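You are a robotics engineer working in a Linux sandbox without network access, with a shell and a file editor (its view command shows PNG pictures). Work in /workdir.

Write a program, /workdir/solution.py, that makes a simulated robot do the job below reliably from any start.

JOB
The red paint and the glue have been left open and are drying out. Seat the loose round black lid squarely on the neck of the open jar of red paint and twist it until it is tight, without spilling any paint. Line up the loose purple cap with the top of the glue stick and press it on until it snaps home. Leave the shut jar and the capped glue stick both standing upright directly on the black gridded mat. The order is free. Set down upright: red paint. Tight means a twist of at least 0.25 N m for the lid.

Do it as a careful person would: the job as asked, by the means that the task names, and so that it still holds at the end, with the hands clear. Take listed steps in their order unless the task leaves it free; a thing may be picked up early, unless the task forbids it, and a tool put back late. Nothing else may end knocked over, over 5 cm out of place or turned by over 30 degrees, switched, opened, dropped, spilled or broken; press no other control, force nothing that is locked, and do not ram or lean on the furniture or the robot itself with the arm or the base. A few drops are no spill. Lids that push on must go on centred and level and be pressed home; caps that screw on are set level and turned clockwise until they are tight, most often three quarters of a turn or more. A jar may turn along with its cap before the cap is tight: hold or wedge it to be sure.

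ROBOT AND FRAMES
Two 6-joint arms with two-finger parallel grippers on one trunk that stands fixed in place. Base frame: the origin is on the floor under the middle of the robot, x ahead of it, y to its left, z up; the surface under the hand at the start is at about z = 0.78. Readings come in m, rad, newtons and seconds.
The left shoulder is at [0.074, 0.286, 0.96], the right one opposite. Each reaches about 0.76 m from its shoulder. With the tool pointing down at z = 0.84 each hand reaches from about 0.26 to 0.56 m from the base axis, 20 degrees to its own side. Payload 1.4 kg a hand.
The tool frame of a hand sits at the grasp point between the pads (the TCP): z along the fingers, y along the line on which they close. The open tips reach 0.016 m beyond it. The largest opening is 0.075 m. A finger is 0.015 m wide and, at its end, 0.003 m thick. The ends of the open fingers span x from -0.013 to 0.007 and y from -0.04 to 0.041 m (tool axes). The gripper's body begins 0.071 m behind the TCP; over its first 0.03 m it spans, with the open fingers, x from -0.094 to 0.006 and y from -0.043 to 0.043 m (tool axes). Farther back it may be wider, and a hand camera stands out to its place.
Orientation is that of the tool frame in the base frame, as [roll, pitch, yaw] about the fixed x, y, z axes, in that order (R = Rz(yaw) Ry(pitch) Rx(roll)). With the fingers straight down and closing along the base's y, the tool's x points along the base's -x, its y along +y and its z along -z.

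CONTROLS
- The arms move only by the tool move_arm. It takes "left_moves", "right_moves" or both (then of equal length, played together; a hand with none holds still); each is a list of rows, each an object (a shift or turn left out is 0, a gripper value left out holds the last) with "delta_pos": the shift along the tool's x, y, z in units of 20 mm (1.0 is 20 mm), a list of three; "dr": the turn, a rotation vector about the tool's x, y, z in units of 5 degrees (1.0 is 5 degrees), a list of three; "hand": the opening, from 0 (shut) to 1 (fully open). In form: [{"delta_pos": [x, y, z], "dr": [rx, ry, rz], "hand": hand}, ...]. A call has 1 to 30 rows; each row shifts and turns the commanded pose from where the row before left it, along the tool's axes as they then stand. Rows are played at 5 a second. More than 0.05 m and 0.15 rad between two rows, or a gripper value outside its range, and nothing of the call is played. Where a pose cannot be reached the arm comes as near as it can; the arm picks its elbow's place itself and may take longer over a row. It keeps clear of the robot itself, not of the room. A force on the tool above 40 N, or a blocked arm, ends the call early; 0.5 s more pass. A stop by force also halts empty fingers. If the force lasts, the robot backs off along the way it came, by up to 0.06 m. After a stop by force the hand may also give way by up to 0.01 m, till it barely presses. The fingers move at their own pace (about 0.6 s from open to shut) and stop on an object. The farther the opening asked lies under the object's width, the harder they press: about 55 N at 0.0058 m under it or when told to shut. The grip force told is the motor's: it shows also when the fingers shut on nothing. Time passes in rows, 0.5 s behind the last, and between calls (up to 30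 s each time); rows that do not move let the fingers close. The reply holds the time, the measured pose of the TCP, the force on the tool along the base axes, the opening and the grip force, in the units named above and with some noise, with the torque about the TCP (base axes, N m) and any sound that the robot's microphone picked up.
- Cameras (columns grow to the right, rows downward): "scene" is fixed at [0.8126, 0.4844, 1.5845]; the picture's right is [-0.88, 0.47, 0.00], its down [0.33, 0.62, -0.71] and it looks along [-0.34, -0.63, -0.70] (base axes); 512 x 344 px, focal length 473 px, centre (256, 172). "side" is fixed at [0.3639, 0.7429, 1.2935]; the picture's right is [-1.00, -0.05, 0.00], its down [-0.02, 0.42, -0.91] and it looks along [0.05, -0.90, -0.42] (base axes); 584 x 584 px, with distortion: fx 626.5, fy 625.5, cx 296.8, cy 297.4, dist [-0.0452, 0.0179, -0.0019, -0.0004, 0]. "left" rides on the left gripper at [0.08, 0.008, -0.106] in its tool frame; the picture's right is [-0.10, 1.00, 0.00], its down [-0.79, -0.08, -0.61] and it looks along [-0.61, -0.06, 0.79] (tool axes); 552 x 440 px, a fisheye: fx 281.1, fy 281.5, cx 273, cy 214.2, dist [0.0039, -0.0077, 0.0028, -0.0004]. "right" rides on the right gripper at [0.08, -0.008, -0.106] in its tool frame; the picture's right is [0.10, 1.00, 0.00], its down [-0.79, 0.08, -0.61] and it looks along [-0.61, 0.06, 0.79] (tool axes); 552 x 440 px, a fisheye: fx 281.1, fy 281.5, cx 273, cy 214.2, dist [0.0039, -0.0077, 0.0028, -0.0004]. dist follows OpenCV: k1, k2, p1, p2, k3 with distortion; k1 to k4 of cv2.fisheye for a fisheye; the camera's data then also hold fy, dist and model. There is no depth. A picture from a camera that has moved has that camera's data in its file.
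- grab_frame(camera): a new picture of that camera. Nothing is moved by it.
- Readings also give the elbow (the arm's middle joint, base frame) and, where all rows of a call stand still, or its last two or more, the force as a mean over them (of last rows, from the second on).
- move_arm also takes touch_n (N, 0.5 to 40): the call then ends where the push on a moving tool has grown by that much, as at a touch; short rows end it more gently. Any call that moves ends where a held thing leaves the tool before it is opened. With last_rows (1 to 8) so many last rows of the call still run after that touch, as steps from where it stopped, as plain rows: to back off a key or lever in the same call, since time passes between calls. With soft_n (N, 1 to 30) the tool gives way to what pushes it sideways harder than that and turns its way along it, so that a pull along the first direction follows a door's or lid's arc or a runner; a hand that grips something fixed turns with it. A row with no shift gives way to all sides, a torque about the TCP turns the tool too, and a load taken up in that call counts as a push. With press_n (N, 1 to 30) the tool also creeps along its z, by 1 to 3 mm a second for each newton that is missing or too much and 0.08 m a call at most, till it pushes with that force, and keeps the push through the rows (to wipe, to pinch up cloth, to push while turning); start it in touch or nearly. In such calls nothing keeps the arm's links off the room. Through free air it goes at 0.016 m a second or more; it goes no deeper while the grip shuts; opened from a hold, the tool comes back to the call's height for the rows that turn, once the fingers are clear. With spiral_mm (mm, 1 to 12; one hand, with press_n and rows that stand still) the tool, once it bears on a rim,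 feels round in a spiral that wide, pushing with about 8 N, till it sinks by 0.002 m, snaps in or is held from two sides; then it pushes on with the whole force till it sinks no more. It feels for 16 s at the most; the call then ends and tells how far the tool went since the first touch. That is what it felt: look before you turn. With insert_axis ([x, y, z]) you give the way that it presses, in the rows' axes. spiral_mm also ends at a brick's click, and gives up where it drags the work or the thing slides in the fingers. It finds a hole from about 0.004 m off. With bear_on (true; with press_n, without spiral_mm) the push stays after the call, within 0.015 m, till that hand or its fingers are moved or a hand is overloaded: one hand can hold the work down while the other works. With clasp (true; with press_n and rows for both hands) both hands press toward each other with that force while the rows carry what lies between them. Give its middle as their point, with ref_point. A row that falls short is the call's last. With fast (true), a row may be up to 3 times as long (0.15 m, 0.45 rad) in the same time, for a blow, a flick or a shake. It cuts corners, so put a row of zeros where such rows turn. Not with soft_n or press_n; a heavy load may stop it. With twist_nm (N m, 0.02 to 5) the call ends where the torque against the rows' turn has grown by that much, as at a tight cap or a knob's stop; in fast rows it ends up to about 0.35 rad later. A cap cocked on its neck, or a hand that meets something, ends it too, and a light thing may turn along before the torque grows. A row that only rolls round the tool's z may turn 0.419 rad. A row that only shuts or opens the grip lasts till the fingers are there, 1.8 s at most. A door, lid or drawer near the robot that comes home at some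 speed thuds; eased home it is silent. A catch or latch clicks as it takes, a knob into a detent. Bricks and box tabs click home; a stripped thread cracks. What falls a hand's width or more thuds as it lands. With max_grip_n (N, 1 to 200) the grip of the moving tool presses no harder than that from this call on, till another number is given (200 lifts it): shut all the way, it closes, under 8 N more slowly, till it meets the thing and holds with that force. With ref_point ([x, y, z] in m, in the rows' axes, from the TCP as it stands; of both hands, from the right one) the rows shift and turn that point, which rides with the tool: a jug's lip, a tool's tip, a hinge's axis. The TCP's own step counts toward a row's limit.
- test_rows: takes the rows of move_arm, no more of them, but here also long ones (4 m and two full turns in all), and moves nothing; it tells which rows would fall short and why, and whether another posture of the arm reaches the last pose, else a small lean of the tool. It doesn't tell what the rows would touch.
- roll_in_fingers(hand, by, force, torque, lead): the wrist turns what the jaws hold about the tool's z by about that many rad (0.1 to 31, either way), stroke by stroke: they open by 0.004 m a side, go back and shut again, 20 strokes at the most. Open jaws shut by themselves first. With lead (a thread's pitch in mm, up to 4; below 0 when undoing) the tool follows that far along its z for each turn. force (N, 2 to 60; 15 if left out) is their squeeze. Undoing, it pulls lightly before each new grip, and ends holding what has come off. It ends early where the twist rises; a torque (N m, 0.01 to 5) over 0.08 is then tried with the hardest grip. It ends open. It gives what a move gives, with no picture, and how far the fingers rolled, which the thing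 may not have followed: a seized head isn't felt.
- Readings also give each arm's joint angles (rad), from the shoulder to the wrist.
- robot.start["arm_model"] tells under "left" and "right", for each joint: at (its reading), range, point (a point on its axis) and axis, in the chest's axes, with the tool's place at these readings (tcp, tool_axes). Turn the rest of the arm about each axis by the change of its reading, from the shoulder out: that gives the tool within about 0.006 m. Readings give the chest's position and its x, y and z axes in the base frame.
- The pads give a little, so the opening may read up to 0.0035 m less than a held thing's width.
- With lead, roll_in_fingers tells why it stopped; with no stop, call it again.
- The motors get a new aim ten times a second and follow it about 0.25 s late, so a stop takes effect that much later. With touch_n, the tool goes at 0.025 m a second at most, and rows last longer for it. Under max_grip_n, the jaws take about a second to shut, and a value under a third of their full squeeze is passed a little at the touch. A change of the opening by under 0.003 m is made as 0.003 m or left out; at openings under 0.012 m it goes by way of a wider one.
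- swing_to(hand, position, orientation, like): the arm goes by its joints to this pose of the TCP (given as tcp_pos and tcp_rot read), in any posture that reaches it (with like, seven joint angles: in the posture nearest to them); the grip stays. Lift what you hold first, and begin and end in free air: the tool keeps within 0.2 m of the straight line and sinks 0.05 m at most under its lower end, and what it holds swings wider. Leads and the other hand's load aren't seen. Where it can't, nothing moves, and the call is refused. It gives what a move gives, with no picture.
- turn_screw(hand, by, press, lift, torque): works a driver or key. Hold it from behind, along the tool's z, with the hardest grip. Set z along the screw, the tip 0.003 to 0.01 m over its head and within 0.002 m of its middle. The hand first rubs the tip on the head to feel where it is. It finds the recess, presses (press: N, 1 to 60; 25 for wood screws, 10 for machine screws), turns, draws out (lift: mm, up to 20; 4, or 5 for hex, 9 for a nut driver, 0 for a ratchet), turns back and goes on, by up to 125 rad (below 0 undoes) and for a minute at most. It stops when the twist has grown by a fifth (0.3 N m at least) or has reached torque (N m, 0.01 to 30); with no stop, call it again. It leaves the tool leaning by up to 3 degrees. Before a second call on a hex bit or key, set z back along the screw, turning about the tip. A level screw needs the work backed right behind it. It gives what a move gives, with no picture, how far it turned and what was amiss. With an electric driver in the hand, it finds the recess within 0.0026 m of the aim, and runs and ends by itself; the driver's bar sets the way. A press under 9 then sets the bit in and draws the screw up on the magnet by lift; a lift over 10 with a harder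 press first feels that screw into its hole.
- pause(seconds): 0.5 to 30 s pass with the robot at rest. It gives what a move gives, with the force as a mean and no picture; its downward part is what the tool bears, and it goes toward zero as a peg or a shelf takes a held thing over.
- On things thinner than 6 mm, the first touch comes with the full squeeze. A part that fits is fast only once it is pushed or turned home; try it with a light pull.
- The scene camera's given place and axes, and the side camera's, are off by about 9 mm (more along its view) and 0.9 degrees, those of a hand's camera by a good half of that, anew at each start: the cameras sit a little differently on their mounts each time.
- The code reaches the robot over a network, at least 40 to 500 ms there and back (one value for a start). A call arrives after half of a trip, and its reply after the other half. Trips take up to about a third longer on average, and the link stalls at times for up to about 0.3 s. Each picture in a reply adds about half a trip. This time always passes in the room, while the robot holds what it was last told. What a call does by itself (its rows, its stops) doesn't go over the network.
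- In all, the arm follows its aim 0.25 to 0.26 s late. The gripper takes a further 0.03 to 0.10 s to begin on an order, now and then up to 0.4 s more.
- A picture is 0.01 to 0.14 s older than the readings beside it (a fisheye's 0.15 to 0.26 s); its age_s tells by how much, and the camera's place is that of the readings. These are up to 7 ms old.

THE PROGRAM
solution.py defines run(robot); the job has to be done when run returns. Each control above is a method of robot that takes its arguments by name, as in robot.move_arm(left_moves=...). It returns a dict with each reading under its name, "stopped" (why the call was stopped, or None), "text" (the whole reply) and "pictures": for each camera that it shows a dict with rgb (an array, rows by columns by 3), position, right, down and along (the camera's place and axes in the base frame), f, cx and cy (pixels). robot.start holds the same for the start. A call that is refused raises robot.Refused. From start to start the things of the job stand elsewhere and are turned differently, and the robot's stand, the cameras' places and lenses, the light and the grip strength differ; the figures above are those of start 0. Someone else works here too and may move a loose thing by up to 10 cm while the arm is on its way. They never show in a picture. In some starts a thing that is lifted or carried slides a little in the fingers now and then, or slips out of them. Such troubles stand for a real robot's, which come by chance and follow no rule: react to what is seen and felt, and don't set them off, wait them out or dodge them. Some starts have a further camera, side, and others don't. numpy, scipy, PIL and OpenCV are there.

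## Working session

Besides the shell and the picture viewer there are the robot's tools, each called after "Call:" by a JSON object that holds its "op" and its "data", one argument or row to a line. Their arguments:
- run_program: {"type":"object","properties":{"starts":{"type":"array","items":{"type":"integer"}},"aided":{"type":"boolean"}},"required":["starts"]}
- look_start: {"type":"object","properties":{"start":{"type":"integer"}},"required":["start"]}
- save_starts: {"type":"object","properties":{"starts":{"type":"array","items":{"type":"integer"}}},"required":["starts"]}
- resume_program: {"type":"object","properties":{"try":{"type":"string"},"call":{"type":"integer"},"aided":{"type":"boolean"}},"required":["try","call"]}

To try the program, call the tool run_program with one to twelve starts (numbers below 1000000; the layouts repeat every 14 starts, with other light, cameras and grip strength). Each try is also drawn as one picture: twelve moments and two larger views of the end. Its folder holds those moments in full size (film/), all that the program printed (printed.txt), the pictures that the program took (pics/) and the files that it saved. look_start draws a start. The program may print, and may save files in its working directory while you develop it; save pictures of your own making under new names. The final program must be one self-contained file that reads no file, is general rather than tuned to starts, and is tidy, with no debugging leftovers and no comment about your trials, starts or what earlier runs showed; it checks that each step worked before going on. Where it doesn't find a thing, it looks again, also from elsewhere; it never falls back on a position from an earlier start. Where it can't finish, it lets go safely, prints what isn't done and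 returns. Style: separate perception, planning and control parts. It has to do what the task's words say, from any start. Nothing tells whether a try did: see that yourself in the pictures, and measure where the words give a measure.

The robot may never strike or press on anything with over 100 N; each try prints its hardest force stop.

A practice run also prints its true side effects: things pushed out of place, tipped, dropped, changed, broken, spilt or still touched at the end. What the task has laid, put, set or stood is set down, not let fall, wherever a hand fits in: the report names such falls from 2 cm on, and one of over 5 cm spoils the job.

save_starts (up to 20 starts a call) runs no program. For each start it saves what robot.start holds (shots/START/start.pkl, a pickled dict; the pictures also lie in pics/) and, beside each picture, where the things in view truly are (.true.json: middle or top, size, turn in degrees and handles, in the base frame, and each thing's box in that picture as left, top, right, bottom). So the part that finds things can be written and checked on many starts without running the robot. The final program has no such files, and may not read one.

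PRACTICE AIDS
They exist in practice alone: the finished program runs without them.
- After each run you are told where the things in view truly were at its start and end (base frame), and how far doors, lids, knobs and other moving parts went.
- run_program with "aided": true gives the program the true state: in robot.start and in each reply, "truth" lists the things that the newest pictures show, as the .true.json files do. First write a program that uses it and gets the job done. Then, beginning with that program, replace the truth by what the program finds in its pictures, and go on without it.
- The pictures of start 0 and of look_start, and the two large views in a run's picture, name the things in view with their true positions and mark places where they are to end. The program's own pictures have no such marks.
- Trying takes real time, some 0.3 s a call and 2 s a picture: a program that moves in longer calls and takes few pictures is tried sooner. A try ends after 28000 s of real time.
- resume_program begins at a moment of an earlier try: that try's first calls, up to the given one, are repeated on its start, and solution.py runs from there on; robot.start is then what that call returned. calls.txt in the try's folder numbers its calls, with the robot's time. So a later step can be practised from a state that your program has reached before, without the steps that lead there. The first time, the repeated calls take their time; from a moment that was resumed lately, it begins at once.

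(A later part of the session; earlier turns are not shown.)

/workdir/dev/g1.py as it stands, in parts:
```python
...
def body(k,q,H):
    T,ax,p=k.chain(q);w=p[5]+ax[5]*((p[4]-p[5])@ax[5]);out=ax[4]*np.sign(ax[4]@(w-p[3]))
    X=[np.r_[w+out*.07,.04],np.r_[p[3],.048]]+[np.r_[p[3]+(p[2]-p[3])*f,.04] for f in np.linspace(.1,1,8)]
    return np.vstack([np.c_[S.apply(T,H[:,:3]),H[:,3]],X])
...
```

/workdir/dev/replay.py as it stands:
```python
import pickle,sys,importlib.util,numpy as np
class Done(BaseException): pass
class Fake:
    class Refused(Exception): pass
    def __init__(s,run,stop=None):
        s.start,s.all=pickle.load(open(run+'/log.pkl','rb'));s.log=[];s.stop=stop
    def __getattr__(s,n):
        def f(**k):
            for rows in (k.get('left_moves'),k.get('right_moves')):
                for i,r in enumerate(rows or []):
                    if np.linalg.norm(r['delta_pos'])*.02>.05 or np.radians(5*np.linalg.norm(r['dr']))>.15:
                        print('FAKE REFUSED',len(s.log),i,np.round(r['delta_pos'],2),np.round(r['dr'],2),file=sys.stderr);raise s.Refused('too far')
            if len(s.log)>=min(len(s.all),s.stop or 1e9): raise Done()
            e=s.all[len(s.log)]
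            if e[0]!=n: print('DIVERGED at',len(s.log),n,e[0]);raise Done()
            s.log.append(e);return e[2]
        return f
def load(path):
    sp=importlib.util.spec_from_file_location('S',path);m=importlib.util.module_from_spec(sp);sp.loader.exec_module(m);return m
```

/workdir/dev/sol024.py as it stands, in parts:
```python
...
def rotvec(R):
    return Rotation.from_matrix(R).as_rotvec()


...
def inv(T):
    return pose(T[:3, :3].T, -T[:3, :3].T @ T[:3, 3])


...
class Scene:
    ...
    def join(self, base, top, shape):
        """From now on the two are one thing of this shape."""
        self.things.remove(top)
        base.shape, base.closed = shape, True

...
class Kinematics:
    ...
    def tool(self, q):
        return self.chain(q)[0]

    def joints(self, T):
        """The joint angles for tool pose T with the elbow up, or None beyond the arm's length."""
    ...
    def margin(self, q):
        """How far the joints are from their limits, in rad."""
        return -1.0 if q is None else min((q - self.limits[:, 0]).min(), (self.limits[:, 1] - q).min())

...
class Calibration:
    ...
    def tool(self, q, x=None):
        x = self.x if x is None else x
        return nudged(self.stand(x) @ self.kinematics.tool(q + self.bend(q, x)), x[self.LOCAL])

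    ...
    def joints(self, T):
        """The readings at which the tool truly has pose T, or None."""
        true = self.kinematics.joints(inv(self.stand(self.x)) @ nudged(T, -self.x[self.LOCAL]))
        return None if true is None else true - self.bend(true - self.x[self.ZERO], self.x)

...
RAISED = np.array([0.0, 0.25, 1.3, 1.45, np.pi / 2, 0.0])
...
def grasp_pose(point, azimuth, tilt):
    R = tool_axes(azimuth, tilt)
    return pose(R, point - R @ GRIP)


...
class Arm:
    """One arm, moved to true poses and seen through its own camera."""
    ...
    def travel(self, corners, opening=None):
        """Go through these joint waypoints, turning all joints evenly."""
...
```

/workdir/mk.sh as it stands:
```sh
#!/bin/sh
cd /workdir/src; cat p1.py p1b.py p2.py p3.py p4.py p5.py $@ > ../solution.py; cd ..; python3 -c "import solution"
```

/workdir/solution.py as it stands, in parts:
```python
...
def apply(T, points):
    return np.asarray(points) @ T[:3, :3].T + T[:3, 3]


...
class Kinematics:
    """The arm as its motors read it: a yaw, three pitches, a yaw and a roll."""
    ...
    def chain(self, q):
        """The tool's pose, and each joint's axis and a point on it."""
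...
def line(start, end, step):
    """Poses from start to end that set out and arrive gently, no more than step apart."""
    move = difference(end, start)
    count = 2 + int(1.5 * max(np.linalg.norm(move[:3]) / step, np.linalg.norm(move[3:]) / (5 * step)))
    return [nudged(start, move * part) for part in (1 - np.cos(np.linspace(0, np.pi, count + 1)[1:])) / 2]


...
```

Call:
{"op": "run_program", "data": {
  "starts": [25,26,29,30],
  "aided": true
}}

```text
start 25: the program ran to its end; ended at 785 s after 358 calls; force stops 0; side effects: none; picture: runs/024_start25/film.png
truly, at the start (base frame, m): brick red paint jar middle [0.41, -0.037, 0.809], turned 153.0 degrees; glass craft mat top [0.695, -0.05, 0.786], turned -90.0 degrees; glue stick middle [0.43, -0.14, 0.82], turned -38.0 degrees; glue stick cap middle [0.43, -0.2, 0.793], turned -90.0 degrees; lid middle [0.43, 0.15, 0.786], turned -90.0 degrees; brown crayon twist knob middle [0.547, -0.194, 0.794], turned to 1260.0 degrees (shut 0.0, open 1260.0); brown crayon middle [0.579, -0.154, 0.794], turned -129.0 degrees; brown crayon stick middle [0.613, -0.112, 0.794], slid to 0.028 (shut 0.0, open 0.028); wet paste panel middle [0.57, -0.375, 0.782], turned -96.0 degrees; glazed brick panel middle [0.575, 0.28, 0.782], turned -85.0 degrees
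truly, at the end (base frame, m): brick red paint jar middle [0.579, 0.133, 0.815], turned 159.0 degrees; glass craft mat top [0.695, -0.05, 0.786], turned -90.0 degrees; glue stick middle [0.43, -0.14, 0.82], turned -38.0 degrees; blank grey board middle [0.565, 0.43, 0.781], turned -93.0 degrees; wet paste panel middle [0.57, -0.375, 0.782], turned -96.0 degrees; paste spreader middle [0.575, 0.55, 0.784], turned -12.0 degrees; glazed brick panel middle [0.575, 0.28, 0.782], turned -85.0 degrees; brown crayon twist knob middle [0.547, -0.194, 0.794], turned to 1260.0 degrees (shut 0.0, open 1260.0); heat tool switch middle [0.645, -0.591, 0.84], slid to -0.0 (shut 0.0, open 0.014); blank grey board middle [0.655, 0.435, 0.781], turned -86.0 degrees; heat tool middle [0.649, -0.574, 0.807], turned -102.0 degrees; lid middle [0.579, 0.133, 0.841], turned -46.0 degrees; brown crayon middle [0.579, -0.154, 0.794], turned -129.0 degrees; backing board middle [0.67, 0.295, 0.781], turned -94.0 degrees; brown crayon cap middle [0.68, -0.24, 0.806], turned -90.0 degrees; glue stick cap middle [0.345, -0.053, 0.793], turned 8.0 degrees
truly, parts that move: brown crayon twist knob turns from 0 (shut) to 1260 (open) degrees: 1260 at the start, 1260 to 1260 on the way, 1260 at the end; brown crayon stick slides from 0 (shut) to 28 (open) mm: 28 at the start, 28 to 28 on the way, 28 at the end; heat tool switch slides from 0 (shut) to 14 (open) mm: -0 at the start, -0 to -0 on the way, -0 at the end; white crayon twist knob turns from 0 (shut) to 1260 (open) degrees: 630 at the start, 630 to 630 on the way, 630 at the end; black crayon twist knob turns from 0 (shut) to 1260 (open) degrees: 630 at the start, 630 to 630 on the way, 630 at the end
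INJECT cap 25 43
Setback: the cap slipped out of the fingers.
Setback: no hand can move the cap.
Setback: no hand can move the cap.
INJECT lid 7 30
Setback: the lid slipped out of the fingers.
Setback: the cap is upside down.
Setback: the cap is not where it was.
Setback: the cap is not where it was.
Setback: the cap is not where it was.
Setback: the right hand does not get round the cap.
Setback: the right arm stopped: out of reach.
Not done: press the cap onto the glue stick; stand the glue stick on the mat.

start 26: the program ran to its end; ended at 717 s after 341 calls; force stops 0; side effects: none; picture: runs/024_start26/film.png
truly, at the start (base frame, m): brick red paint jar middle [0.326, 0.137, 0.809], turned 9.0 degrees; glass craft mat top [0.695, 0.0, 0.786], turned -90.0 degrees; glue stick middle [0.415, 0.014, 0.82], turned 38.0 degrees; lid middle [0.43, 0.2, 0.786], turned -90.0 degrees; glue stick cap middle [0.43, -0.15, 0.793], turned -90.0 degrees; brown crayon twist knob middle [0.547, -0.144, 0.794], turned to 1260.0 degrees (shut 0.0, open 1260.0); brown crayon middle [0.579, -0.104, 0.794], turned -129.0 degrees; glazed brick panel middle [0.575, 0.33, 0.782], turned -85.0 degrees; brown crayon stick middle [0.613, -0.062, 0.794], slid to 0.028 (shut 0.0, open 0.028)
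truly, at the end (base frame, m): brick red paint jar middle [0.578, 0.191, 0.815], turned -26.0 degrees; glass craft mat top [0.695, 0.0, 0.786], turned -90.0 degrees; glue stick middle [0.415, 0.014, 0.82], turned 38.0 degrees; glue stick cap middle [0.299, -0.19, 0.792], turned -64.0 degrees; brown crayon twist knob middle [0.547, -0.144, 0.794], turned to 1260.0 degrees (shut 0.0, open 1260.0); blank grey board middle [0.565, 0.48, 0.781], turned -93.0 degrees; wet paste panel middle [0.57, -0.325, 0.782], turned -96.0 degrees; glazed brick panel middle [0.575, 0.33, 0.782], turned -85.0 degrees; brown crayon middle [0.579, -0.104, 0.794], turned -129.0 degrees; lid middle [0.578, 0.191, 0.841], turned -90.0 degrees; paste spreader middle [0.575, 0.6, 0.784], turned -12.0 degrees; brown crayon stick middle [0.613, -0.062, 0.794], slid to 0.028 (shut 0.0, open 0.028); blank grey board middle [0.655, 0.485, 0.781], turned -86.0 degrees; backing board middle [0.67, 0.345, 0.781], turned -94.0 degrees; brown crayon cap middle [0.68, -0.19, 0.806], turned -90.0 degrees
truly, parts that move: brown crayon twist knob turns from 0 (shut) to 1260 (open) degrees: 1260 at the start, 1260 to 1260 on the way, 1260 at the end; brown crayon stick slides from 0 (shut) to 28 (open) mm: 28 at the start, 28 to 28 on the way, 28 at the end; heat tool switch slides from 0 (shut) to 14 (open) mm: -0 at the start, -0 to -0 on the way, -0 at the end; white crayon twist knob turns from 0 (shut) to 1260 (open) degrees: 630 at the start, 630 to 630 on the way, 630 at the end; black crayon twist knob turns from 0 (shut) to 1260 (open) degrees: 630 at the start, 630 to 630 on the way, 630 at the end
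INJECT cap 13 30
Setback: the cap slipped out of the fingers.
Setback: the right arm stopped: out of reach.
Setback: the right arm stopped: out of reach.
INJECT lid 5 23
Setback: the lid slipped out of the fingers.
Setback: the right arm stopped: out of reach.
Setback: the right arm stopped: out of reach.
Setback: the right arm stopped: out of reach.
Setback while clearing the hands: the right arm stopped: out of reach.
Setback while clearing the hands: the right arm stopped: out of reach.
Setback while clearing the hands: the right arm stopped: out of reach.
Setback while clearing the hands: the right arm stopped: out of reach.
Setback while clearing the hands: the right arm stopped: out of reach.
Setback while clearing the hands: the right arm stopped: out of reach.
Setback: the right arm stopped: out of reach.
Setback while clearing the hands: the right arm stopped: out of reach.
Setback while clearing the hands: the right arm stopped: out of reach.
Setback while clearing the hands: the right arm stopped: out of reach.
Setback while clearing the hands: the right arm stopped: out of reach.
Setback while clearing the hands: the right arm stopped: out of reach.
Setback while clearing the hands: the right arm stopped: out of reach.
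Setback: the right arm stopped: out of reach.
Setback: the right arm stopped: out of reach.
Setback: the right arm stopped: out of reach.
Setback while clearing the hands: the right arm stopped: out of reach.
Setback while clearing the hands: the right arm stopped: out of reach.
Setback while clearing the hands: the right arm stopped: out of reach.
Setback while clearing the hands: the right arm stopped: out of reach.
Setback while clearing the hands: the right arm stopped: out of reach.
Setback while clearing the hands: the right arm stopped: out of reach.
Setback: the right arm stopped: out of reach.
Setback while clearing the hands: the right arm stopped: out of reach.
Setback while clearing the hands: the right arm stopped: out of reach.
Setback while clearing the hands: the right arm stopped: out of reach.
Setback while clearing the hands: the right arm stopped: out of reach.
Setback while clearing the hands: the right arm stopped: out of reach.
Setback while clearing the hands: the right arm stopped: out of reach.
Not done: press the cap onto the glue stick; stand the glue stick on the mat.

start 29: the program ran to its end; ended at 436 s after 243 calls; force stops 0; side effects: none; picture: runs/024_start29/film.png
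truly, at the start (base frame, m): brick red paint jar middle [0.403, -0.006, 0.809], turned 116.0 degrees; glass craft mat top [0.645, -0.05, 0.786], turned -90.0 degrees; glue stick middle [0.426, -0.149, 0.82], turned -133.0 degrees; glue stick cap middle [0.38, -0.2, 0.793], turned -90.0 degrees; brown crayon twist knob middle [0.497, -0.194, 0.794], turned to 1260.0 degrees (shut 0.0, open 1260.0); brown crayon middle [0.529, -0.154, 0.794], turned -129.0 degrees; blank grey board middle [0.515, 0.43, 0.781], turned -93.0 degrees; wet paste panel middle [0.52, -0.375, 0.782], turned -96.0 degrees; brown crayon stick middle [0.563, -0.112, 0.794], slid to 0.028 (shut 0.0, open 0.028); paste spreader middle [0.525, 0.55, 0.784], turned -12.0 degrees; glazed brick panel middle [0.525, 0.28, 0.782], turned -85.0 degrees; brown crayon cap middle [0.63, -0.24, 0.806], turned -90.0 degrees; lid middle [0.38, 0.15, 0.786], turned -90.0 degrees; blank grey board middle [0.605, 0.435, 0.781], turned -86.0 degrees; ruined brick wall panel middle [0.663, -0.095, 0.79], turned -104.0 degrees; backing board middle [0.62, 0.295, 0.781], turned -94.0 degrees
truly, at the end (base frame, m): brick red paint jar middle [0.535, 0.104, 0.815], turned 95.0 degrees; glass craft mat top [0.645, -0.05, 0.786], turned -90.0 degrees; glue stick middle [0.543, -0.254, 0.826], turned -150.0 degrees; glue stick cap middle [0.543, -0.254, 0.862], turned -133.0 degrees; blank grey board middle [0.515, 0.43, 0.781], turned -93.0 degrees; wet paste panel middle [0.52, -0.375, 0.782], turned -96.0 degrees; paste spreader middle [0.525, 0.55, 0.784], turned -12.0 degrees; glazed brick panel middle [0.525, 0.28, 0.782], turned -85.0 degrees; heat tool switch middle [0.595, -0.591, 0.84], slid to -0.0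 (shut 0.0, open 0.014); brown crayon twist knob middle [0.497, -0.194, 0.794], turned to 1260.0 degrees (shut 0.0, open 1260.0); blank grey board middle [0.605, 0.435, 0.781], turned -86.0 degrees; heat tool middle [0.599, -0.574, 0.807], turned -102.0 degrees; backing board middle [0.62, 0.295, 0.781], turned -94.0 degrees; brown crayon middle [0.529, -0.154, 0.794], turned -129.0 degrees; brown crayon cap middle [0.63, -0.24, 0.806], turned -90.0 degrees; lid middle [0.535, 0.104, 0.842], turned -18.0 degrees
truly, parts that move: brown crayon twist knob turns from 0 (shut) to 1260 (open) degrees: 1260 at the start, 1260 to 1260 on the way, 1260 at the end; brown crayon stick slides from 0 (shut) to 28 (open) mm: 28 at the start, 28 to 28 on the way, 28 at the end; heat tool switch slides from 0 (shut) to 14 (open) mm: -0 at the start, -0 to -0 on the way, -0 at the end; white crayon twist knob turns from 0 (shut) to 1260 (open) degrees: 630 at the start, 630 to 630 on the way, 630 at the end; press crank turns from -10 (shut) to 739 (open) degrees: 0 at the start, 0 to 0 on the way, 0 at the end; red crayon twist knob turns from 0 (shut) to 1260 (open) degrees: 630 at the start, 630 to 630 on the way, 630 at the end
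INJECT cap 7 22
Setback: the cap slipped out of the fingers.
INJECT lid 17 27
Setback: the lid slipped out of the fingers.
Done: jar and glue stick are shut and stand on the mat.

start 30: the program ran to its end; ended at 1194 s after 577 calls; force stops 0; side effects: none; picture: runs/024_start30/film.png
truly, at the start (base frame, m): brick red paint jar middle [0.353, 0.047, 0.809], turned -171.0 degrees; glass craft mat top [0.695, -0.05, 0.786], turned -90.0 degrees; glue stick middle [0.423, -0.16, 0.82], turned 68.0 degrees; glue stick cap middle [0.43, -0.2, 0.793], turned -90.0 degrees; lid middle [0.43, 0.15, 0.786], turned -90.0 degrees; brown crayon twist knob middle [0.547, -0.194, 0.794], turned to 1260.0 degrees (shut 0.0, open 1260.0); brown crayon middle [0.579, -0.154, 0.794], turned -129.0 degrees; brown crayon stick middle [0.613, -0.112, 0.794], slid to 0.028 (shut 0.0, open 0.028); wet paste panel middle [0.57, -0.375, 0.782], turned -96.0 degrees; glazed brick panel middle [0.575, 0.28, 0.782], turned -85.0 degrees; brown crayon cap middle [0.68, -0.24, 0.806], turned -90.0 degrees
truly, at the end (base frame, m): brick red paint jar middle [0.582, 0.136, 0.815], turned 123.0 degrees; glass craft mat top [0.695, -0.05, 0.786], turned -90.0 degrees; glue stick middle [0.426, -0.158, 0.82], turned 67.0 degrees; blank grey board middle [0.565, 0.43, 0.781], turned -93.0 degrees; wet paste panel middle [0.57, -0.375, 0.782], turned -96.0 degrees; glazed brick panel middle [0.575, 0.28, 0.782], turned -85.0 degrees; brown crayon twist knob middle [0.547, -0.194, 0.794], turned to 1260.0 degrees (shut 0.0, open 1260.0); heat tool switch middle [0.645, -0.591, 0.84], slid to -0.0 (shut 0.0, open 0.014); blank grey board middle [0.655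, 0.435, 0.781], turned -86.0 degrees; heat tool middle [0.649, -0.574, 0.807], turned -102.0 degrees; lid middle [0.582, 0.136, 0.841], turned 164.0 degrees; backing board middle [0.67, 0.295, 0.781], turned -94.0 degrees; brown crayon middle [0.579, -0.154, 0.794], turned -129.0 degrees; brown crayon cap middle [0.68, -0.24, 0.806], turned -90.0 degrees
truly, parts that move: brown crayon twist knob turns from 0 (shut) to 1260 (open) degrees: 1260 at the start, 1260 to 1260 on the way, 1260 at the end; brown crayon stick slides from 0 (shut) to 28 (open) mm: 28 at the start, 28 to 28 on the way, 28 at the end; heat tool switch slides from 0 (shut) to 14 (open) mm: -0 at the start, -0 to -0 on the way, -0 at the end; white crayon twist knob turns from 0 (shut) to 1260 (open) degrees: 630 at the start, 630 to 630 on the way, 630 at the end; black crayon twist knob turns from 0 (shut) to 1260 (open) degrees: 630 at the start, 630 to 630 on the way, 630 at the end
INJECT cap 25 38
Setback: the cap slipped out of the fingers.
Setback: the cap does not go onto the glue stick.
Setback: the cap is not where it was.
INJECT lid 20 24
Setback: the lid slipped out of the fingers.
Setback: the lid is upside down.
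Setback: the lid is not where it was.
Setback: the left arm stopped: out of reach.
Setback: the cap is upside down.
Setback: the cap is not where it was.
Setback: the cap is not where it was.
Setback: the left arm stopped: out of reach.
Setback: the cap is not where it was.
Setback: the cap is not where it was.
Setback: the cap is upside down.
Not done: press the cap onto the glue stick; stand the glue stick on the mat.
```

```bash
cd /workdir; grep -n -A200 INJECT runs/024_start26/dev.txt | cut -c1-190 | head -50
```

```text
24:INJECT cap 13 30
25-   !! 35 move_arm None ['heard: thud']
26-Setback: the cap slipped out of the fingers.
27-> 36 clear_hands
28-> 39 cap_glue
29-> 39 find glue stick cap
30-  look 41 r lock 0.4/0.1 | jar +71/59/72/100 e[-0.3 2.4 -0.1] | stick +81/91/90/100 e[-0.6 0.7 0.3] | cap?
31-  look 44 l lock 1.5/0.0 | jar +91/64/78/100 e[0.5 -0.2 0.1] | stick +60/68/68/100 e[-0.6 0.7 0.3] | lid +60/100/97/100 e[0.7 -0.0 0.4] | cap -11/34/50/100 +L23/72/67/100 +L22/69/67/100 e
32-  = 44 transfer (right 0.681 0.439 [ 0.36 -0.09  0.78] 1.920) 0.2s
33-> 44 move cap <14>
34-  = 44 transfer (right 0.681 0.439 [ 0.36 -0.09  0.78] 1.920) 0.2s
35-> 45 reach right cap 0.017 0.439 0.681 0.045
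36-  look 47 r nolock | jar +66/65/70/100 e[0.5 -0.2 0.1] | stick +46/87/92/71 e[-0.6 0.7 0.3] | lid +39/100/82/100 e[0.7 -0.0 0.4] | cap +L73/96/73/100 +L83/97/71/100 +L83/97/71/100 e[-2.3 
37-Setback: the right arm stopped: out of reach.
38-> 48 clear_hands
39-> 53 cap_glue
40-> 53 find glue stick cap
41-  = 53 transfer (right 0.681 0.454 [ 0.36 -0.09  0.78] 1.920) 0.1s
42-> 53 move cap <14>
43-  = 53 transfer (right 0.681 0.454 [ 0.36 -0.09  0.78] 1.920) 0.1s
44-> 53 reach right cap 0.017 0.454 0.681 0.045
45-  look 55 r nolock | jar +61/64/70/100 e[0.5 -0.2 0.1] | stick +41/91/93/60 e[-0.6 0.7 0.3] | lid +39/100/81/100 e[0.7 -0.0 0.4] | cap +L70/95/73/100 +L82/95/71/100 +L81/94/71/100 e[-1.7 
46-Setback: the right arm stopped: out of reach.
47-> 56 clear_hands
48-> 61 seat_lid
49-> 61 find paint jar lid
50-  = 61 transfer (left 0.140 -0.238 [0.33 0.15 0.83] -0.522) 0.2s
51-> 61 reach left lid 0.011 -0.238 0.140 0.067
52-  look 63 l lock 2.6/0.1 | jar +125/82/93/87 e[1.3 1.8 -0.2] | stick +92/77/66/100 e[-0.6 0.7 0.3] | lid +102/98/96/100 e[0.8 0.3 0.3]
53-  look 65 l lock 0.6/0.1 | jar +93/65/94/46 e[1.5 2.1 -0.5] | stick +92/81/71/97 e[-0.6 0.7 0.3] | lid +137/91/97/100 e[0.9 0.3 0.4]
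54-  settle 3 [0.2 -1.1 -4.2] -> [1.0 -0.3 -0.9 -0.1 -0.3 -0.1]
55-> 68 take left lid
56-> 70 lift left
57-  look 72 l lock 0.2/0.2 | jar +108/72/91/68 e[1.0 1.7 -0.2] | stick +104/81/66/100 e[-0.6 0.7 0.3] | lid* 107>110/109 e[0.4 0.8 0.2] t1/1
58-> 72 bring left [0.33 0.15 0.85] -0.522
59:INJECT lid 5 23
60-Setback: the lid slipped out of the fingers.
61-> 74 clear_hands
62-> 79 seat_lid
63-> 79 find paint jar lid
64-  look 81 l lock 0.6/0.1 | jar +103/69/80/100 e[1.0 1.7 -0.2] | stick +51/73/66/97 e[-0.6 0.7 0.3] | lid +58/92/95/100 +61/97/96/100 e[0.9 0.4 0.4] | cap +L16/57/63/100 e[-1.7 -0.1 1.5] t
65-  = 81 transfer (left 0.140 0.287 [0.33 0.15 0.83] -0.777) 0.2s
66-> 81 reach left lid 0.011 0.287 0.140 0.067
67-  look 83 l lock 1.2/0.2 | jar -54/84/82/11 | stick +43/84/63/40 e[0.5 0.4 -0.2] | lid +100/100/96/100 +99/100/96/100 +101/100/97/100 e[0.7 0.6 0.4]
68-  look 85 l lock 0.8/0.2 | lid +143/94/97/100 +143/94/97/100 +144/94/97/100 e[0.7 0.7 0.3]
69-  settle 2 [-0.2 0.1 -3.7] -> [-0.8 -0.5 0.6 -0.0 0.1 -0.2]
70-> 87 take left lid
71-> 89 lift left
72-  look 91 l lock 0.5/0.1 | lid* 106>107/108 e[1.2 0.7 -0.4]
73-> 91 bring left [0.33 0.15 0.85] -0.777
```

```bash
cd /workdir && cat > dev/oor.py <<'E'
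import pickle,sys,numpy as np
np.set_printoptions(precision=3,suppress=True,linewidth=200)
for run in sys.argv[1:]:
    st,log=pickle.load(open('runs/%s/log.pkl'%run,'rb'));k=0
    for i,(n,a,r) in enumerate(log):
        if 'out of reach' in r['text']:
            h='left' if 'left_moves' in a else 'right';k+=1
            if k<5: print(run,i+1,len(a[h+'_moves']),[l for l in r['text'].split('\n') if 'reach' in l],'\n   from',log[i-1][2][h+'_joint angles'],'to',r[h+'_joint angles'],r[h+'_tcp_pos'],r[h+'_elbow'])
print(st['arm_model']['right']['range'])
E
python3 dev/oor.py 024_start26 024_start25 024_start30
```

```text
Traceback (most recent call last):
  File "/workdir/dev/oor.py", line 8, in <module>
    if k<5: print(run,i+1,len(a[h+'_moves']),[l for l in r['text'].split('\n') if 'reach' in l],'\n   from',log[i-1][2][h+'_joint angles'],'to',r[h+'_joint angles'],r[h+'_tcp_pos'],r[h+'_elbow'])
                                                                                                            ~~~~~~~~~~~^^^^^^^^^^^^^^^^^^^
KeyError: 'right_joint angles'
```

```bash
cd /workdir && sed -i "s/log\[i-1\]\[2\]\[h+'_joint angles'\]/[e[2][h+'_joint angles'] for e in log[:i] if h+'_joint angles' in e[2]][-1]/" dev/oor.py; python3 dev/oor.py 024_start26 024_start25 024_start30
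```

```text
024_start26 48 11 ["right hand out of reach, approached as far as the arm can: row 4 (row 4: the arm would meet the robot's body; short by 0.006 m and 0.0 rad)"] 
   from [0.45, -0.414, 0.0, 2.84, 0.035, 1.597, -0.007] to [0.452, -0.367, 0.0, 2.847, -0.014, 1.6, -0.005] [0.2773, -0.2003, 0.8348] [-0.0071, -0.3331, 1.207]
024_start26 56 11 ["right hand out of reach, approached as far as the arm can: row 3 (row 3: the arm would meet the robot's body; short by 0.005 m and 0.0 rad)"] 
   from [0.447, -0.433, 0.0, 2.85, 0.047, 1.588, -0.019] to [0.449, -0.391, 0.0, 2.862, 0.007, 1.588, -0.019] [0.2709, -0.2028, 0.833] [-0.0121, -0.335, 1.2039]
024_start26 210 10 ["right hand out of reach, approached as far as the arm can: row 2 (row 2: the arm would meet the robot's body; short by 0.004 m and 0.0 rad)"] 
   from [0.454, -0.41, 0.0, 2.847, 0.019, 1.599, -0.019] to [0.457, -0.368, 0.0, 2.848, -0.016, 1.6, -0.016] [0.2769, -0.1994, 0.8352] [-0.0069, -0.333, 1.206]
024_start26 218 11 ["right hand out of reach, approached as far as the arm can: row 3 (row 3: the arm would meet the robot's body; short by 0.005 m and 0.0 rad)"] 
   from [0.452, -0.429, 0.0, 2.852, 0.038, 1.592, -0.019] to [0.456, -0.396, 0.0, 2.861, 0.002, 1.593, -0.017] [0.2726, -0.2006, 0.8355] [-0.014, -0.3362, 1.203]
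024_start25 352 27 ['right hand out of reach, approached as far as the arm can: row 1 (row 1: joint 4 at its end (1 is at the shoulder); short by 0.008 m and 0.017 rad)'] 
   from [-0.361, 0.304, 0.0, 1.19, 1.515, 1.595, 0.017] to [-0.346, 0.304, 0.0, 1.162, 1.527, 1.602, 0.03] [0.3679, -0.415, 1.053] [0.153, -0.334, 1.2119]
024_start30 238 5 ['left hand out of reach, approached as far as the arm can: row 1 (row 1: joint 4 at its end (1 is at the shoulder); short by 0.007 m and 0.017 rad)'] 
   from [-0.412, 0.394, 0.0, 1.173, 1.508, 1.546, 0.007] to [-0.414, 0.44, 0.0, 1.143, 1.508, 1.539, 0.005] [0.3791, 0.4344, 1.014] [0.1811, 0.353, 1.199]
024_start30 316 30 ["left hand out of reach, approached as far as the arm can: row 29 (row 29: the arm would meet the robot's body; short by 0.004 m and 0.035 rad)"] 
   from [0.042, 0.782, 0.0, 1.648, 1.143, 1.18, 0.614] to [0.757, 0.002, 0.0, 2.546, 0.11, 2.22, 0.939] [0.3201, 0.1531, 0.8403] [0.0748, 0.2861, 1.2239]
[[-2.58309, 3.01942], [-1.53589, 2.05949], [0.0, 0.0], [0.03491, 3.05433], [-1.53589, 1.53589], [0.03491, 3.10669], [-2.05949, 2.05949]]
```

```bash
cd /workdir && cat > /tmp/a.py <<'E'
import pickle,sys,numpy as np
np.set_printoptions(precision=3,suppress=True,linewidth=200)
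st,log=pickle.load(open('runs/%s/log.pkl'%sys.argv[1],'rb'));h=sys.argv[2]
for i in range(int(sys.argv[3]),int(sys.argv[4])):
    n,a,r=log[i-1]
    if h+'_moves' in a:
        rows=a[h+'_moves'];print(i,len(rows),np.sum([x['delta_pos'] for x in rows],0)*20,r[h+'_joint angles'],r[h+'_tcp_pos'],[l[55:150] for l in r['text'].split('\n') if 'reach' in l])
E
python3 /tmp/a.py 024_start26 right 46 54; python3 /tmp/a.py 024_start26 right 222 240; python3 /tmp/a.py 024_start25 right 344 356
```

```text
46 21 [147.94  246.954 135.005] [0.45, -0.414, 0.0, 2.84, 0.035, 1.597, -0.007] [0.275, -0.2014, 0.8415] []
48 11 [ 8.568  2.18  43.   ] [0.452, -0.367, 0.0, 2.847, -0.014, 1.6, -0.005] [0.2773, -0.2003, 0.8348] ["an: row 4 (row 4: the arm would meet the robot's body; short by 0.006 m and 0.0 rad)"]
50 3 [0. 0. 0.] [0.452, -0.367, 0.0, 2.848, -0.014, 1.6, -0.005] [0.2771, -0.2003, 0.8346] []
51 3 [0.132 0.045 0.021] [0.452, -0.367, 0.0, 2.85, -0.017, 1.6, -0.005] [0.2772, -0.2004, 0.8344] []
52 10 [-13.04   -1.523 -48.863] [0.457, -0.649, 0.0, 2.784, 0.332, 1.604, -0.005] [0.256, -0.2102, 0.8752] []
53 20 [-149.839 -232.466  -96.024] [-0.396, 0.244, 0.0, 1.312, 1.445, 1.576, 0.0] [0.3531, -0.4236, 1.0355] []
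222 10 [-12.811  -1.673 -48.8  ] [0.463, -0.674, 0.0, 2.8, 0.335, 1.602, -0.016] [0.2527, -0.2102, 0.8742] []
223 20 [-153.104 -233.227  -93.255] [-0.394, 0.241, 0.0, 1.326, 1.431, 1.578, 0.005] [0.3537, -0.4228, 1.0332] []
224 21 [160.329 244.981 122.287] [0.412, -0.461, 0.0, 2.889, -0.038, 1.597, -0.017] [0.2825, -0.2083, 0.8454] ["an: row 17 (row 17: the arm would meet the robot's body; short by 0.007 m and 0.017 rad)"]
226 3 [0. 0. 0.] [0.414, -0.461, 0.0, 2.889, -0.038, 1.597, -0.017] [0.2824, -0.2082, 0.8453] []
227 3 [0.052 0.067 0.017] [0.414, -0.463, 0.0, 2.89, -0.04, 1.597, -0.014] [0.282, -0.2083, 0.8452] []
228 10 [-13.692  -1.399 -48.464] [0.415, -0.775, 0.0, 2.822, 0.328, 1.599, -0.01] [0.2589, -0.2177, 0.8856] []
229 19 [-154.525 -219.012  -79.925] [0.415, -0.775, 0.0, 2.822, 0.328, 1.599, -0.01] [0.2589, -0.2177, 0.8856] ["an: row 2 (row 2: the arm would meet the robot's body; short by 0.008 m and 0.017 rad)"]
231 3 [0. 0. 0.] [0.415, -0.775, 0.0, 2.822, 0.328, 1.599, -0.01] [0.259, -0.2177, 0.8859] []
232 3 [-0.137 -0.024 -0.076] [0.414, -0.775, 0.0, 2.822, 0.332, 1.599, -0.012] [0.2585, -0.2181, 0.8855] []
233 10 [-12.552  -1.665 -48.563] [0.414, -0.775, 0.0, 2.822, 0.332, 1.599, -0.012] [0.2586, -0.2181, 0.8856] ["an: row 1 (row 1: the arm would meet the robot's body; short by 0.004 m and 0.0 rad)"]
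235 3 [0. 0. 0.] [0.414, -0.775, 0.0, 2.82, 0.332, 1.599, -0.012] [0.2587, -0.2181, 0.8858] []
236 3 [-0.102 -0.022 -0.04 ] [0.415, -0.773, 0.0, 2.82, 0.332, 1.599, -0.01] [0.2587, -0.2179, 0.8858] []
237 10 [-13.312  -1.261 -48.364] [0.415, -0.773, 0.0, 2.82, 0.332, 1.599, -0.01] [0.2587, -0.2179, 0.8858] ["an: row 1 (row 1: the arm would meet the robot's body; short by 0.004 m and 0.0 rad)"]
239 3 [0. 0. 0.] [0.415, -0.773, 0.0, 2.82, 0.332, 1.599, -0.01] [0.2588, -0.2178, 0.886] []
345 12 [ 3.112 -0.92  52.253] [0.73, 0.606, 0.0, 1.695, 0.721, 1.527, -0.232] [0.3445, -0.0499, 0.8147] []
348 3 [-5.232 -0.204 -9.   ] [0.731, 0.609, 0.0, 1.667, 0.759, 1.529, -0.241] [0.3447, -0.049, 0.8197] []
349 3 [-0.755  0.208 -2.407] [0.733, 0.609, 0.0, 1.653, 0.777, 1.529, -0.244] [0.3451, -0.0481, 0.8227] []
350 10 [ -6.43   -0.236 -59.534] [0.733, 0.564, 0.0, 1.518, 0.988, 1.532, -0.257] [0.3447, -0.0499, 0.8727] []
351 28 [ 107.098 -384.108 -178.738] [-0.361, 0.304, 0.0, 1.19, 1.515, 1.595, 0.017] [0.3648, -0.4185, 1.0466] []
352 27 [110.767 392.044 150.898] [-0.346, 0.304, 0.0, 1.162, 1.527, 1.602, 0.03] [0.3679, -0.415, 1.053] ['an: row 1 (row 1: joint 4 at its end (1 is at the shoulder); short by 0.008 m and 0.017 rad)']
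353 3 [0. 0. 0.] [-0.346, 0.304, 0.0, 1.161, 1.527, 1.602, 0.03] [0.3679, -0.4149, 1.053] []
355 5 [ 11.896 -14.119  14.024] [-0.393, 0.269, 0.0, 1.285, 1.461, 1.581, 0.002] [0.3561, -0.4245, 1.0348] []
```

```bash
cd /workdir && cat > src/x10.py <<'E'


def run(robot):
    import pickle
    arms = [Arm(robot, hand) for hand in ("left", "right")]
    rng = np.random.default_rng(0);out=[]
    for arm in arms:
        arm.travel([RAISED - [0.4, 0, 0, 0, 0, 0]])
    for arm in arms:
        n=0
        while n<350:
            p=np.array([rng.uniform(.18,.45),arm.side*rng.uniform(-.15,.45),rng.uniform(.79,.95)])
            az=np.arctan2(*(p - arm.kinematics.points[0])[1::-1])+rng.uniform(-1.5,1.5)
            T=grasp_pose(p,az,rng.uniform(-.7,1.1));q=arm.kinematics.joints(T)
            if arm.kinematics.margin(q)<.05 or q[2]<1.9: continue
            step=inv(arm.kinematics.tool(arm.command))@T;n+=1
            try: r=robot.test_rows(**{arm.hand+'_moves':[{"delta_pos":(step[:3,3]/.02).tolist(),"dr":(np.degrees(rotvec(step[:3,:3]))/5).tolist()}]})['text']
            except robot.Refused as e: r='REF '+str(e)
            out.append((arm.hand,q,T,r))
    pickle.dump((robot.start,out),open('probe.pkl','wb'))
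    print(collections.Counter(''.join(c for c in o[3] if not c.isdigit())[:150] for o in out).most_common(6))
E
./mk.sh x10.py; grep -n -B14 -A3 "does not get round" runs/024_start25/dev.txt | cut -c1-220
```

```text
250-> 331 lift right
251-  look 333 r nolock | stick +62/72/68/60 e[0.9 -0.9 0.1] | cap* 27>27/29 e[3.2 2.4 -1.0] t89/88
252-  = 333 transfer (right None None [ 0.34 -0.07  0.78] 1.997) 0.0s
253-> 333 bring right [ 0.34 -0.07  0.8 ] 1.997 False
254-> 335 set_down right [ 0.34 -0.07  0.78] 1.997 False
255-  look 336 r lock 2.0/0.3 | stick +86/68/75/92 e[0.6 -0.0 -0.2] | cap* 26>24/20 e[0.2 -0.6 -3.3] t1/2
256-  bear 339 3 z 1.9 [-0.9 -2.2  1.2] gap 22.1
257-> 339 release right
258-  look 342 r lock 0.7/0.3 | stick +57/70/70/60 e[0.6 -0.0 -0.2] | cap +58/91/90/100 e[0.4 -0.1 -0.1]
259-  = 342 transfer (right 0.140 0.983 [ 0.42 -0.14  0.84] 0.930) 0.2s
260-> 342 reach right cap 0.017 0.983 0.140 0.045
261-  look 344 r lock 0.8/0.2 | stick +95/63/81/100 e[0.4 0.6 -0.2] | cap +66/96/94/100 e[0.4 0.5 -0.2]
262-  look 346 r lock 0.6/0.1 | stick +106/66/79/92 e[0.2 0.2 -0.1] | cap +74/87/96/100 e[0.3 -0.1 -0.2]
263-  settle 0 [-0.7 -1.9 -8.7] -> [-0.7 -1.9 -8.7 1.0 -0.5 -1.1]
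264:Setback: the right hand does not get round the cap.
265-> 346 clear_hands
266-> 351 cap_glue
267-> 351 find glue stick cap
```

Call:
{"op": "run_program", "data": {
  "starts": [0],
  "aided": true
}}

```text
start 0: the program ran to its end; ended at 190 s after 702 calls; force stops 0; side effects: none; picture: runs/025_start0/film.png
truly, at the start (base frame, m): brick red paint jar middle [0.373, -0.089, 0.809], turned 8.0 degrees; glass craft mat top [0.695, -0.1, 0.786], turned -90.0 degrees; glue stick middle [0.354, -0.172, 0.82], turned 173.0 degrees; glue stick cap middle [0.43, -0.25, 0.793], turned -90.0 degrees; lid middle [0.43, 0.1, 0.786], turned -90.0 degrees; brown crayon twist knob middle [0.547, -0.244, 0.794], turned to 1260.0 degrees (shut 0.0, open 1260.0); brown crayon middle [0.579, -0.204, 0.794], turned -129.0 degrees; brown crayon stick middle [0.613, -0.162, 0.794], slid to 0.028 (shut 0.0, open 0.028); wet paste panel middle [0.57, -0.425, 0.782], turned -96.0 degrees; brown crayon cap middle [0.68, -0.29, 0.806], turned -90.0 degrees; glazed brick panel middle [0.575, 0.23, 0.782], turned -85.0 degrees
truly, at the end (base frame, m): brick red paint jar middle [0.373, -0.089, 0.809], turned 8.0 degrees; glass craft mat top [0.695, -0.1, 0.786], turned -90.0 degrees; glue stick middle [0.354, -0.172, 0.82], turned 173.0 degrees; glue stick cap middle [0.43, -0.25, 0.793], turned -90.0 degrees; wet paste panel middle [0.57, -0.425, 0.782], turned -96.0 degrees; blank grey board middle [0.565, 0.38, 0.781], turned -93.0 degrees; paste spreader middle [0.575, 0.5, 0.784], turned -12.0 degrees; brown crayon twist knob middle [0.547, -0.244, 0.794], turned to 1260.0 degrees (shut 0.0, open 1260.0); glazed brick panel middle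 [0.575, 0.23, 0.782], turned -85.0 degrees; brown crayon middle [0.579, -0.204, 0.794], turned -129.0 degrees; blank grey board middle [0.655, 0.385, 0.781], turned -86.0 degrees; heat tool switch middle [0.645, -0.641, 0.84], slid to -0.0 (shut 0.0, open 0.014); lid middle [0.43, 0.1, 0.786], turned -90.0 degrees; brown crayon cap middle [0.68, -0.29, 0.806], turned -90.0 degrees; heat tool middle [0.649, -0.624, 0.807], turned -102.0 degrees; brown crayon stick middle [0.613, -0.162, 0.794], slid to 0.028 (shut 0.0, open 0.028)
truly, parts that move: brown crayon twist knob turns from 0 (shut) to 1260 (open) degrees: 1260 at the start, 1260 to 1260 on the way, 1260 at the end; brown crayon stick slides from 0 (shut) to 28 (open) mm: 28 at the start, 28 to 28 on the way, 28 at the end; press crank turns from -10 (shut) to 739 (open) degrees: 0 at the start, 0 to 0 on the way, 0 at the end; heat tool switch slides from 0 (shut) to 14 (open) mm: -0 at the start, -0 to -0 on the way, -0 at the end
[('every row is in reach', 620), ("right hand would fall short: row  (row : the arm would meet the robot's body; short by . m and . rad; no clear posture reaches the last pose from here", 48), ("left hand would fall short: row  (row : the arm would meet the robot's body; short by . m and . rad; no clear posture reaches the last pose from here;", 21), ("left hand would fall short: row  (row : the arm would meet the robot's body; short by . m and . rad; no clear posture reaches the last pose from here)", 9), ("left hand would fall short: row  (row : the arm would meet the robot's body; short by . m and . rad; another posture of the arm reaches the last pose)", 1), ("right hand would fall short: row  (row : the arm would meet the robot's body; short by . m and . rad; another posture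 of the arm reaches the last pose", 1)]
```

```bash
cd /workdir && cat > /tmp/a.py <<'E'
import sys;sys.path.insert(0,'/workdir/dev')
from rp import *
import re
S=load('/workdir/solution.py');st,out=pickle.load(open('runs/025_start0/probe.pkl','rb'))
K={h:S.Kinematics(st,h) for h in('left','right')}
np.set_printoptions(precision=3,suppress=True,linewidth=200)
im=np.full((700,1500,3),255,np.uint8);R=[]
for h,q,T,r in out:
    tool,axes,points=K[h].chain(q);wrist = points[5] + axes[5] * ((points[4] - points[5]) @ axes[5])
    motor = wrist + 0.07 * axes[4] * np.sign(axes[4] @ (wrist - points[3]))
    m=np.array([1,1 if h=='left' else -1,1]);bad='short' in r
    hand=S.apply(T,[-.09,0,-.09]);R.append(np.r_[bad,wrist*m,motor*m,points[3]*m,hand*m,q])
    for k,p in enumerate((wrist*m,motor*m,points[3]*m)):
        cv2.circle(im,(int(k*500+p[0]*1200),int(100+p[1]*1200)),3,(0,0,255) if bad else (0,160,0),-1)
for k in range(3):
    cv2.circle(im,(int(k*500+.074*1200),int(100+.286*1200)),5,(255,0,0),-1)
    for x in(.1,.2,.3): cv2.line(im,(int(k*500+x*1200),0),(int(k*500+x*1200),700),(200,200,200))
    for y in(0,.1,.2,.3,.4): cv2.line(im,(k*500,int(100+y*1200)),(k*500+480,int(100+y*1200)),(200,200,200))
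cv2.imwrite('pics/z.png',im);R=np.array(R);np.save('/tmp/body.npy',R)
b=R[R[:,0]>0];print(b[np.argsort(b[:,15])][:10])
E
python3 /tmp/a.py; python3 - <<'E'
import pickle
st,log=pickle.load(open('/workdir/runs/024_start25/log.pkl','rb'))
for i in range(335,348):
    n,a,r=log[i-1]
    if 'right_moves' in a: print(i,len(a['right_moves']),r['right_joint angles'],r['right_tcp_pos'],r['right_ft_force'],r['stopped'],[l for l in r['text'].split('\n') if not l.startswith(('t:','left','right_','chest'))])
E
```

```text
[[ 1.     0.248  0.022  0.963  0.287 -0.035  0.949  0.256  0.01   1.035  0.272  0.005  0.879  0.976  0.517  1.952  0.868  1.5    0.344]
 [ 1.     0.135 -0.001  0.977  0.15  -0.064  0.95   0.142 -0.03   1.045  0.136 -0.     0.888  1.327  0.462  1.992  1.089  1.972 -0.745]
 [ 1.     0.21  -0.05   0.959  0.232 -0.103  1.     0.193 -0.011  1.019  0.287 -0.088  0.935  1.167  0.521  2.027 -0.026  2.036  0.561]
 [ 1.     0.203  0.     0.946  0.233 -0.063  0.948  0.202  0.002  1.02   0.282  0.035  0.925  1.127  0.495  2.066  0.55   2.359  1.528]
 [ 1.     0.177 -0.055  0.954  0.194 -0.108  0.997  0.163 -0.012  1.013  0.264 -0.074  0.95   1.252  0.512  2.078 -0.102  2.372  0.754]
 [ 1.     0.179 -0.043  0.973  0.199 -0.099  1.011  0.166 -0.005  1.034  0.249 -0.091  0.943  1.236  0.438  2.084  0.037  1.96   0.522]
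 [ 1.     0.212  0.015  0.983  0.245 -0.046  0.991  0.208  0.023  1.057  0.259 -0.014  0.914  1.081  0.355  2.095  0.579  1.636  0.522]
 [ 1.     0.201 -0.048  0.953  0.217 -0.088  1.008  0.179  0.006  1.     0.247 -0.124  0.942  1.186  0.519  2.141 -0.413  1.695  0.099]
 [ 1.     0.196  0.02   0.975  0.227 -0.042  0.98   0.194  0.026  1.048  0.167 -0.028  0.906  1.117  0.347  2.151  0.56   1.442 -0.992]
 [ 1.     0.172  0.052  1.004  0.199 -0.01   0.984  0.18   0.032  1.075  0.169  0.034  0.917  1.149  0.248  2.156  1.031  1.75  -0.532]]
335 17 [1.035, 1.1, 0.0, 1.126, 1.48, 2.18, -0.777] [0.3454, -0.0543, 0.8323] [0.1, 1.0, 0.9] None ["right joints allow a turn about the tool's z of: [0.524, -1.222]"]
337 13 [1.011, 0.997, 0.0, 1.29, 1.285, 2.068, -0.888] [0.342, -0.0569, 0.8141] [2.2, 5.1, -2.1] None ["right joints allow a turn about the tool's z of: [2.967, -1.047]"]
338 9 [1.007, 0.998, 0.0, 1.292, 1.269, 2.065, -0.887] [0.343, -0.0562, 0.8111] [0.5, 1.3, 1.1] None ["right joints allow a turn about the tool's z of: [2.967, -1.047]"]
339 6 [1.011, 1.007, 0.0, 1.278, 1.267, 2.046, -0.894] [0.3415, -0.0519, 0.8076] [-0.9, -2.2, 1.2] None ["right joints allow a turn about the tool's z of: [2.967, -1.047]"]
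340 3 [1.009, 1.007, 0.0, 1.274, 1.271, 2.046, -0.901] [0.3426, -0.0515, 0.8087] [-2.0, -2.6, -0.2] None ["right joints allow a turn about the tool's z of: [2.967, -1.047]"]
341 10 [1.045, 1.009, 0.0, 1.075, 1.496, 2.039, -0.88] [0.3378, -0.03, 0.8572] [-0.5, -3.2, 0.0] None ["right joints allow a turn about the tool's z of: [0.349, -1.047]"]
343 22 [0.73, 0.525, 0.0, 1.637, 0.871, 1.532, -0.243] [0.3404, -0.0543, 0.8579] [2.3, 2.5, -0.3] None ["right joints allow a turn about the tool's z of: [2.269, -1.745]"]
345 12 [0.73, 0.606, 0.0, 1.695, 0.721, 1.527, -0.232] [0.3445, -0.0499, 0.8147] [0.1, 0.6, 1.3] None ["right joints allow a turn about the tool's z of: [2.269, -1.745]"]
```

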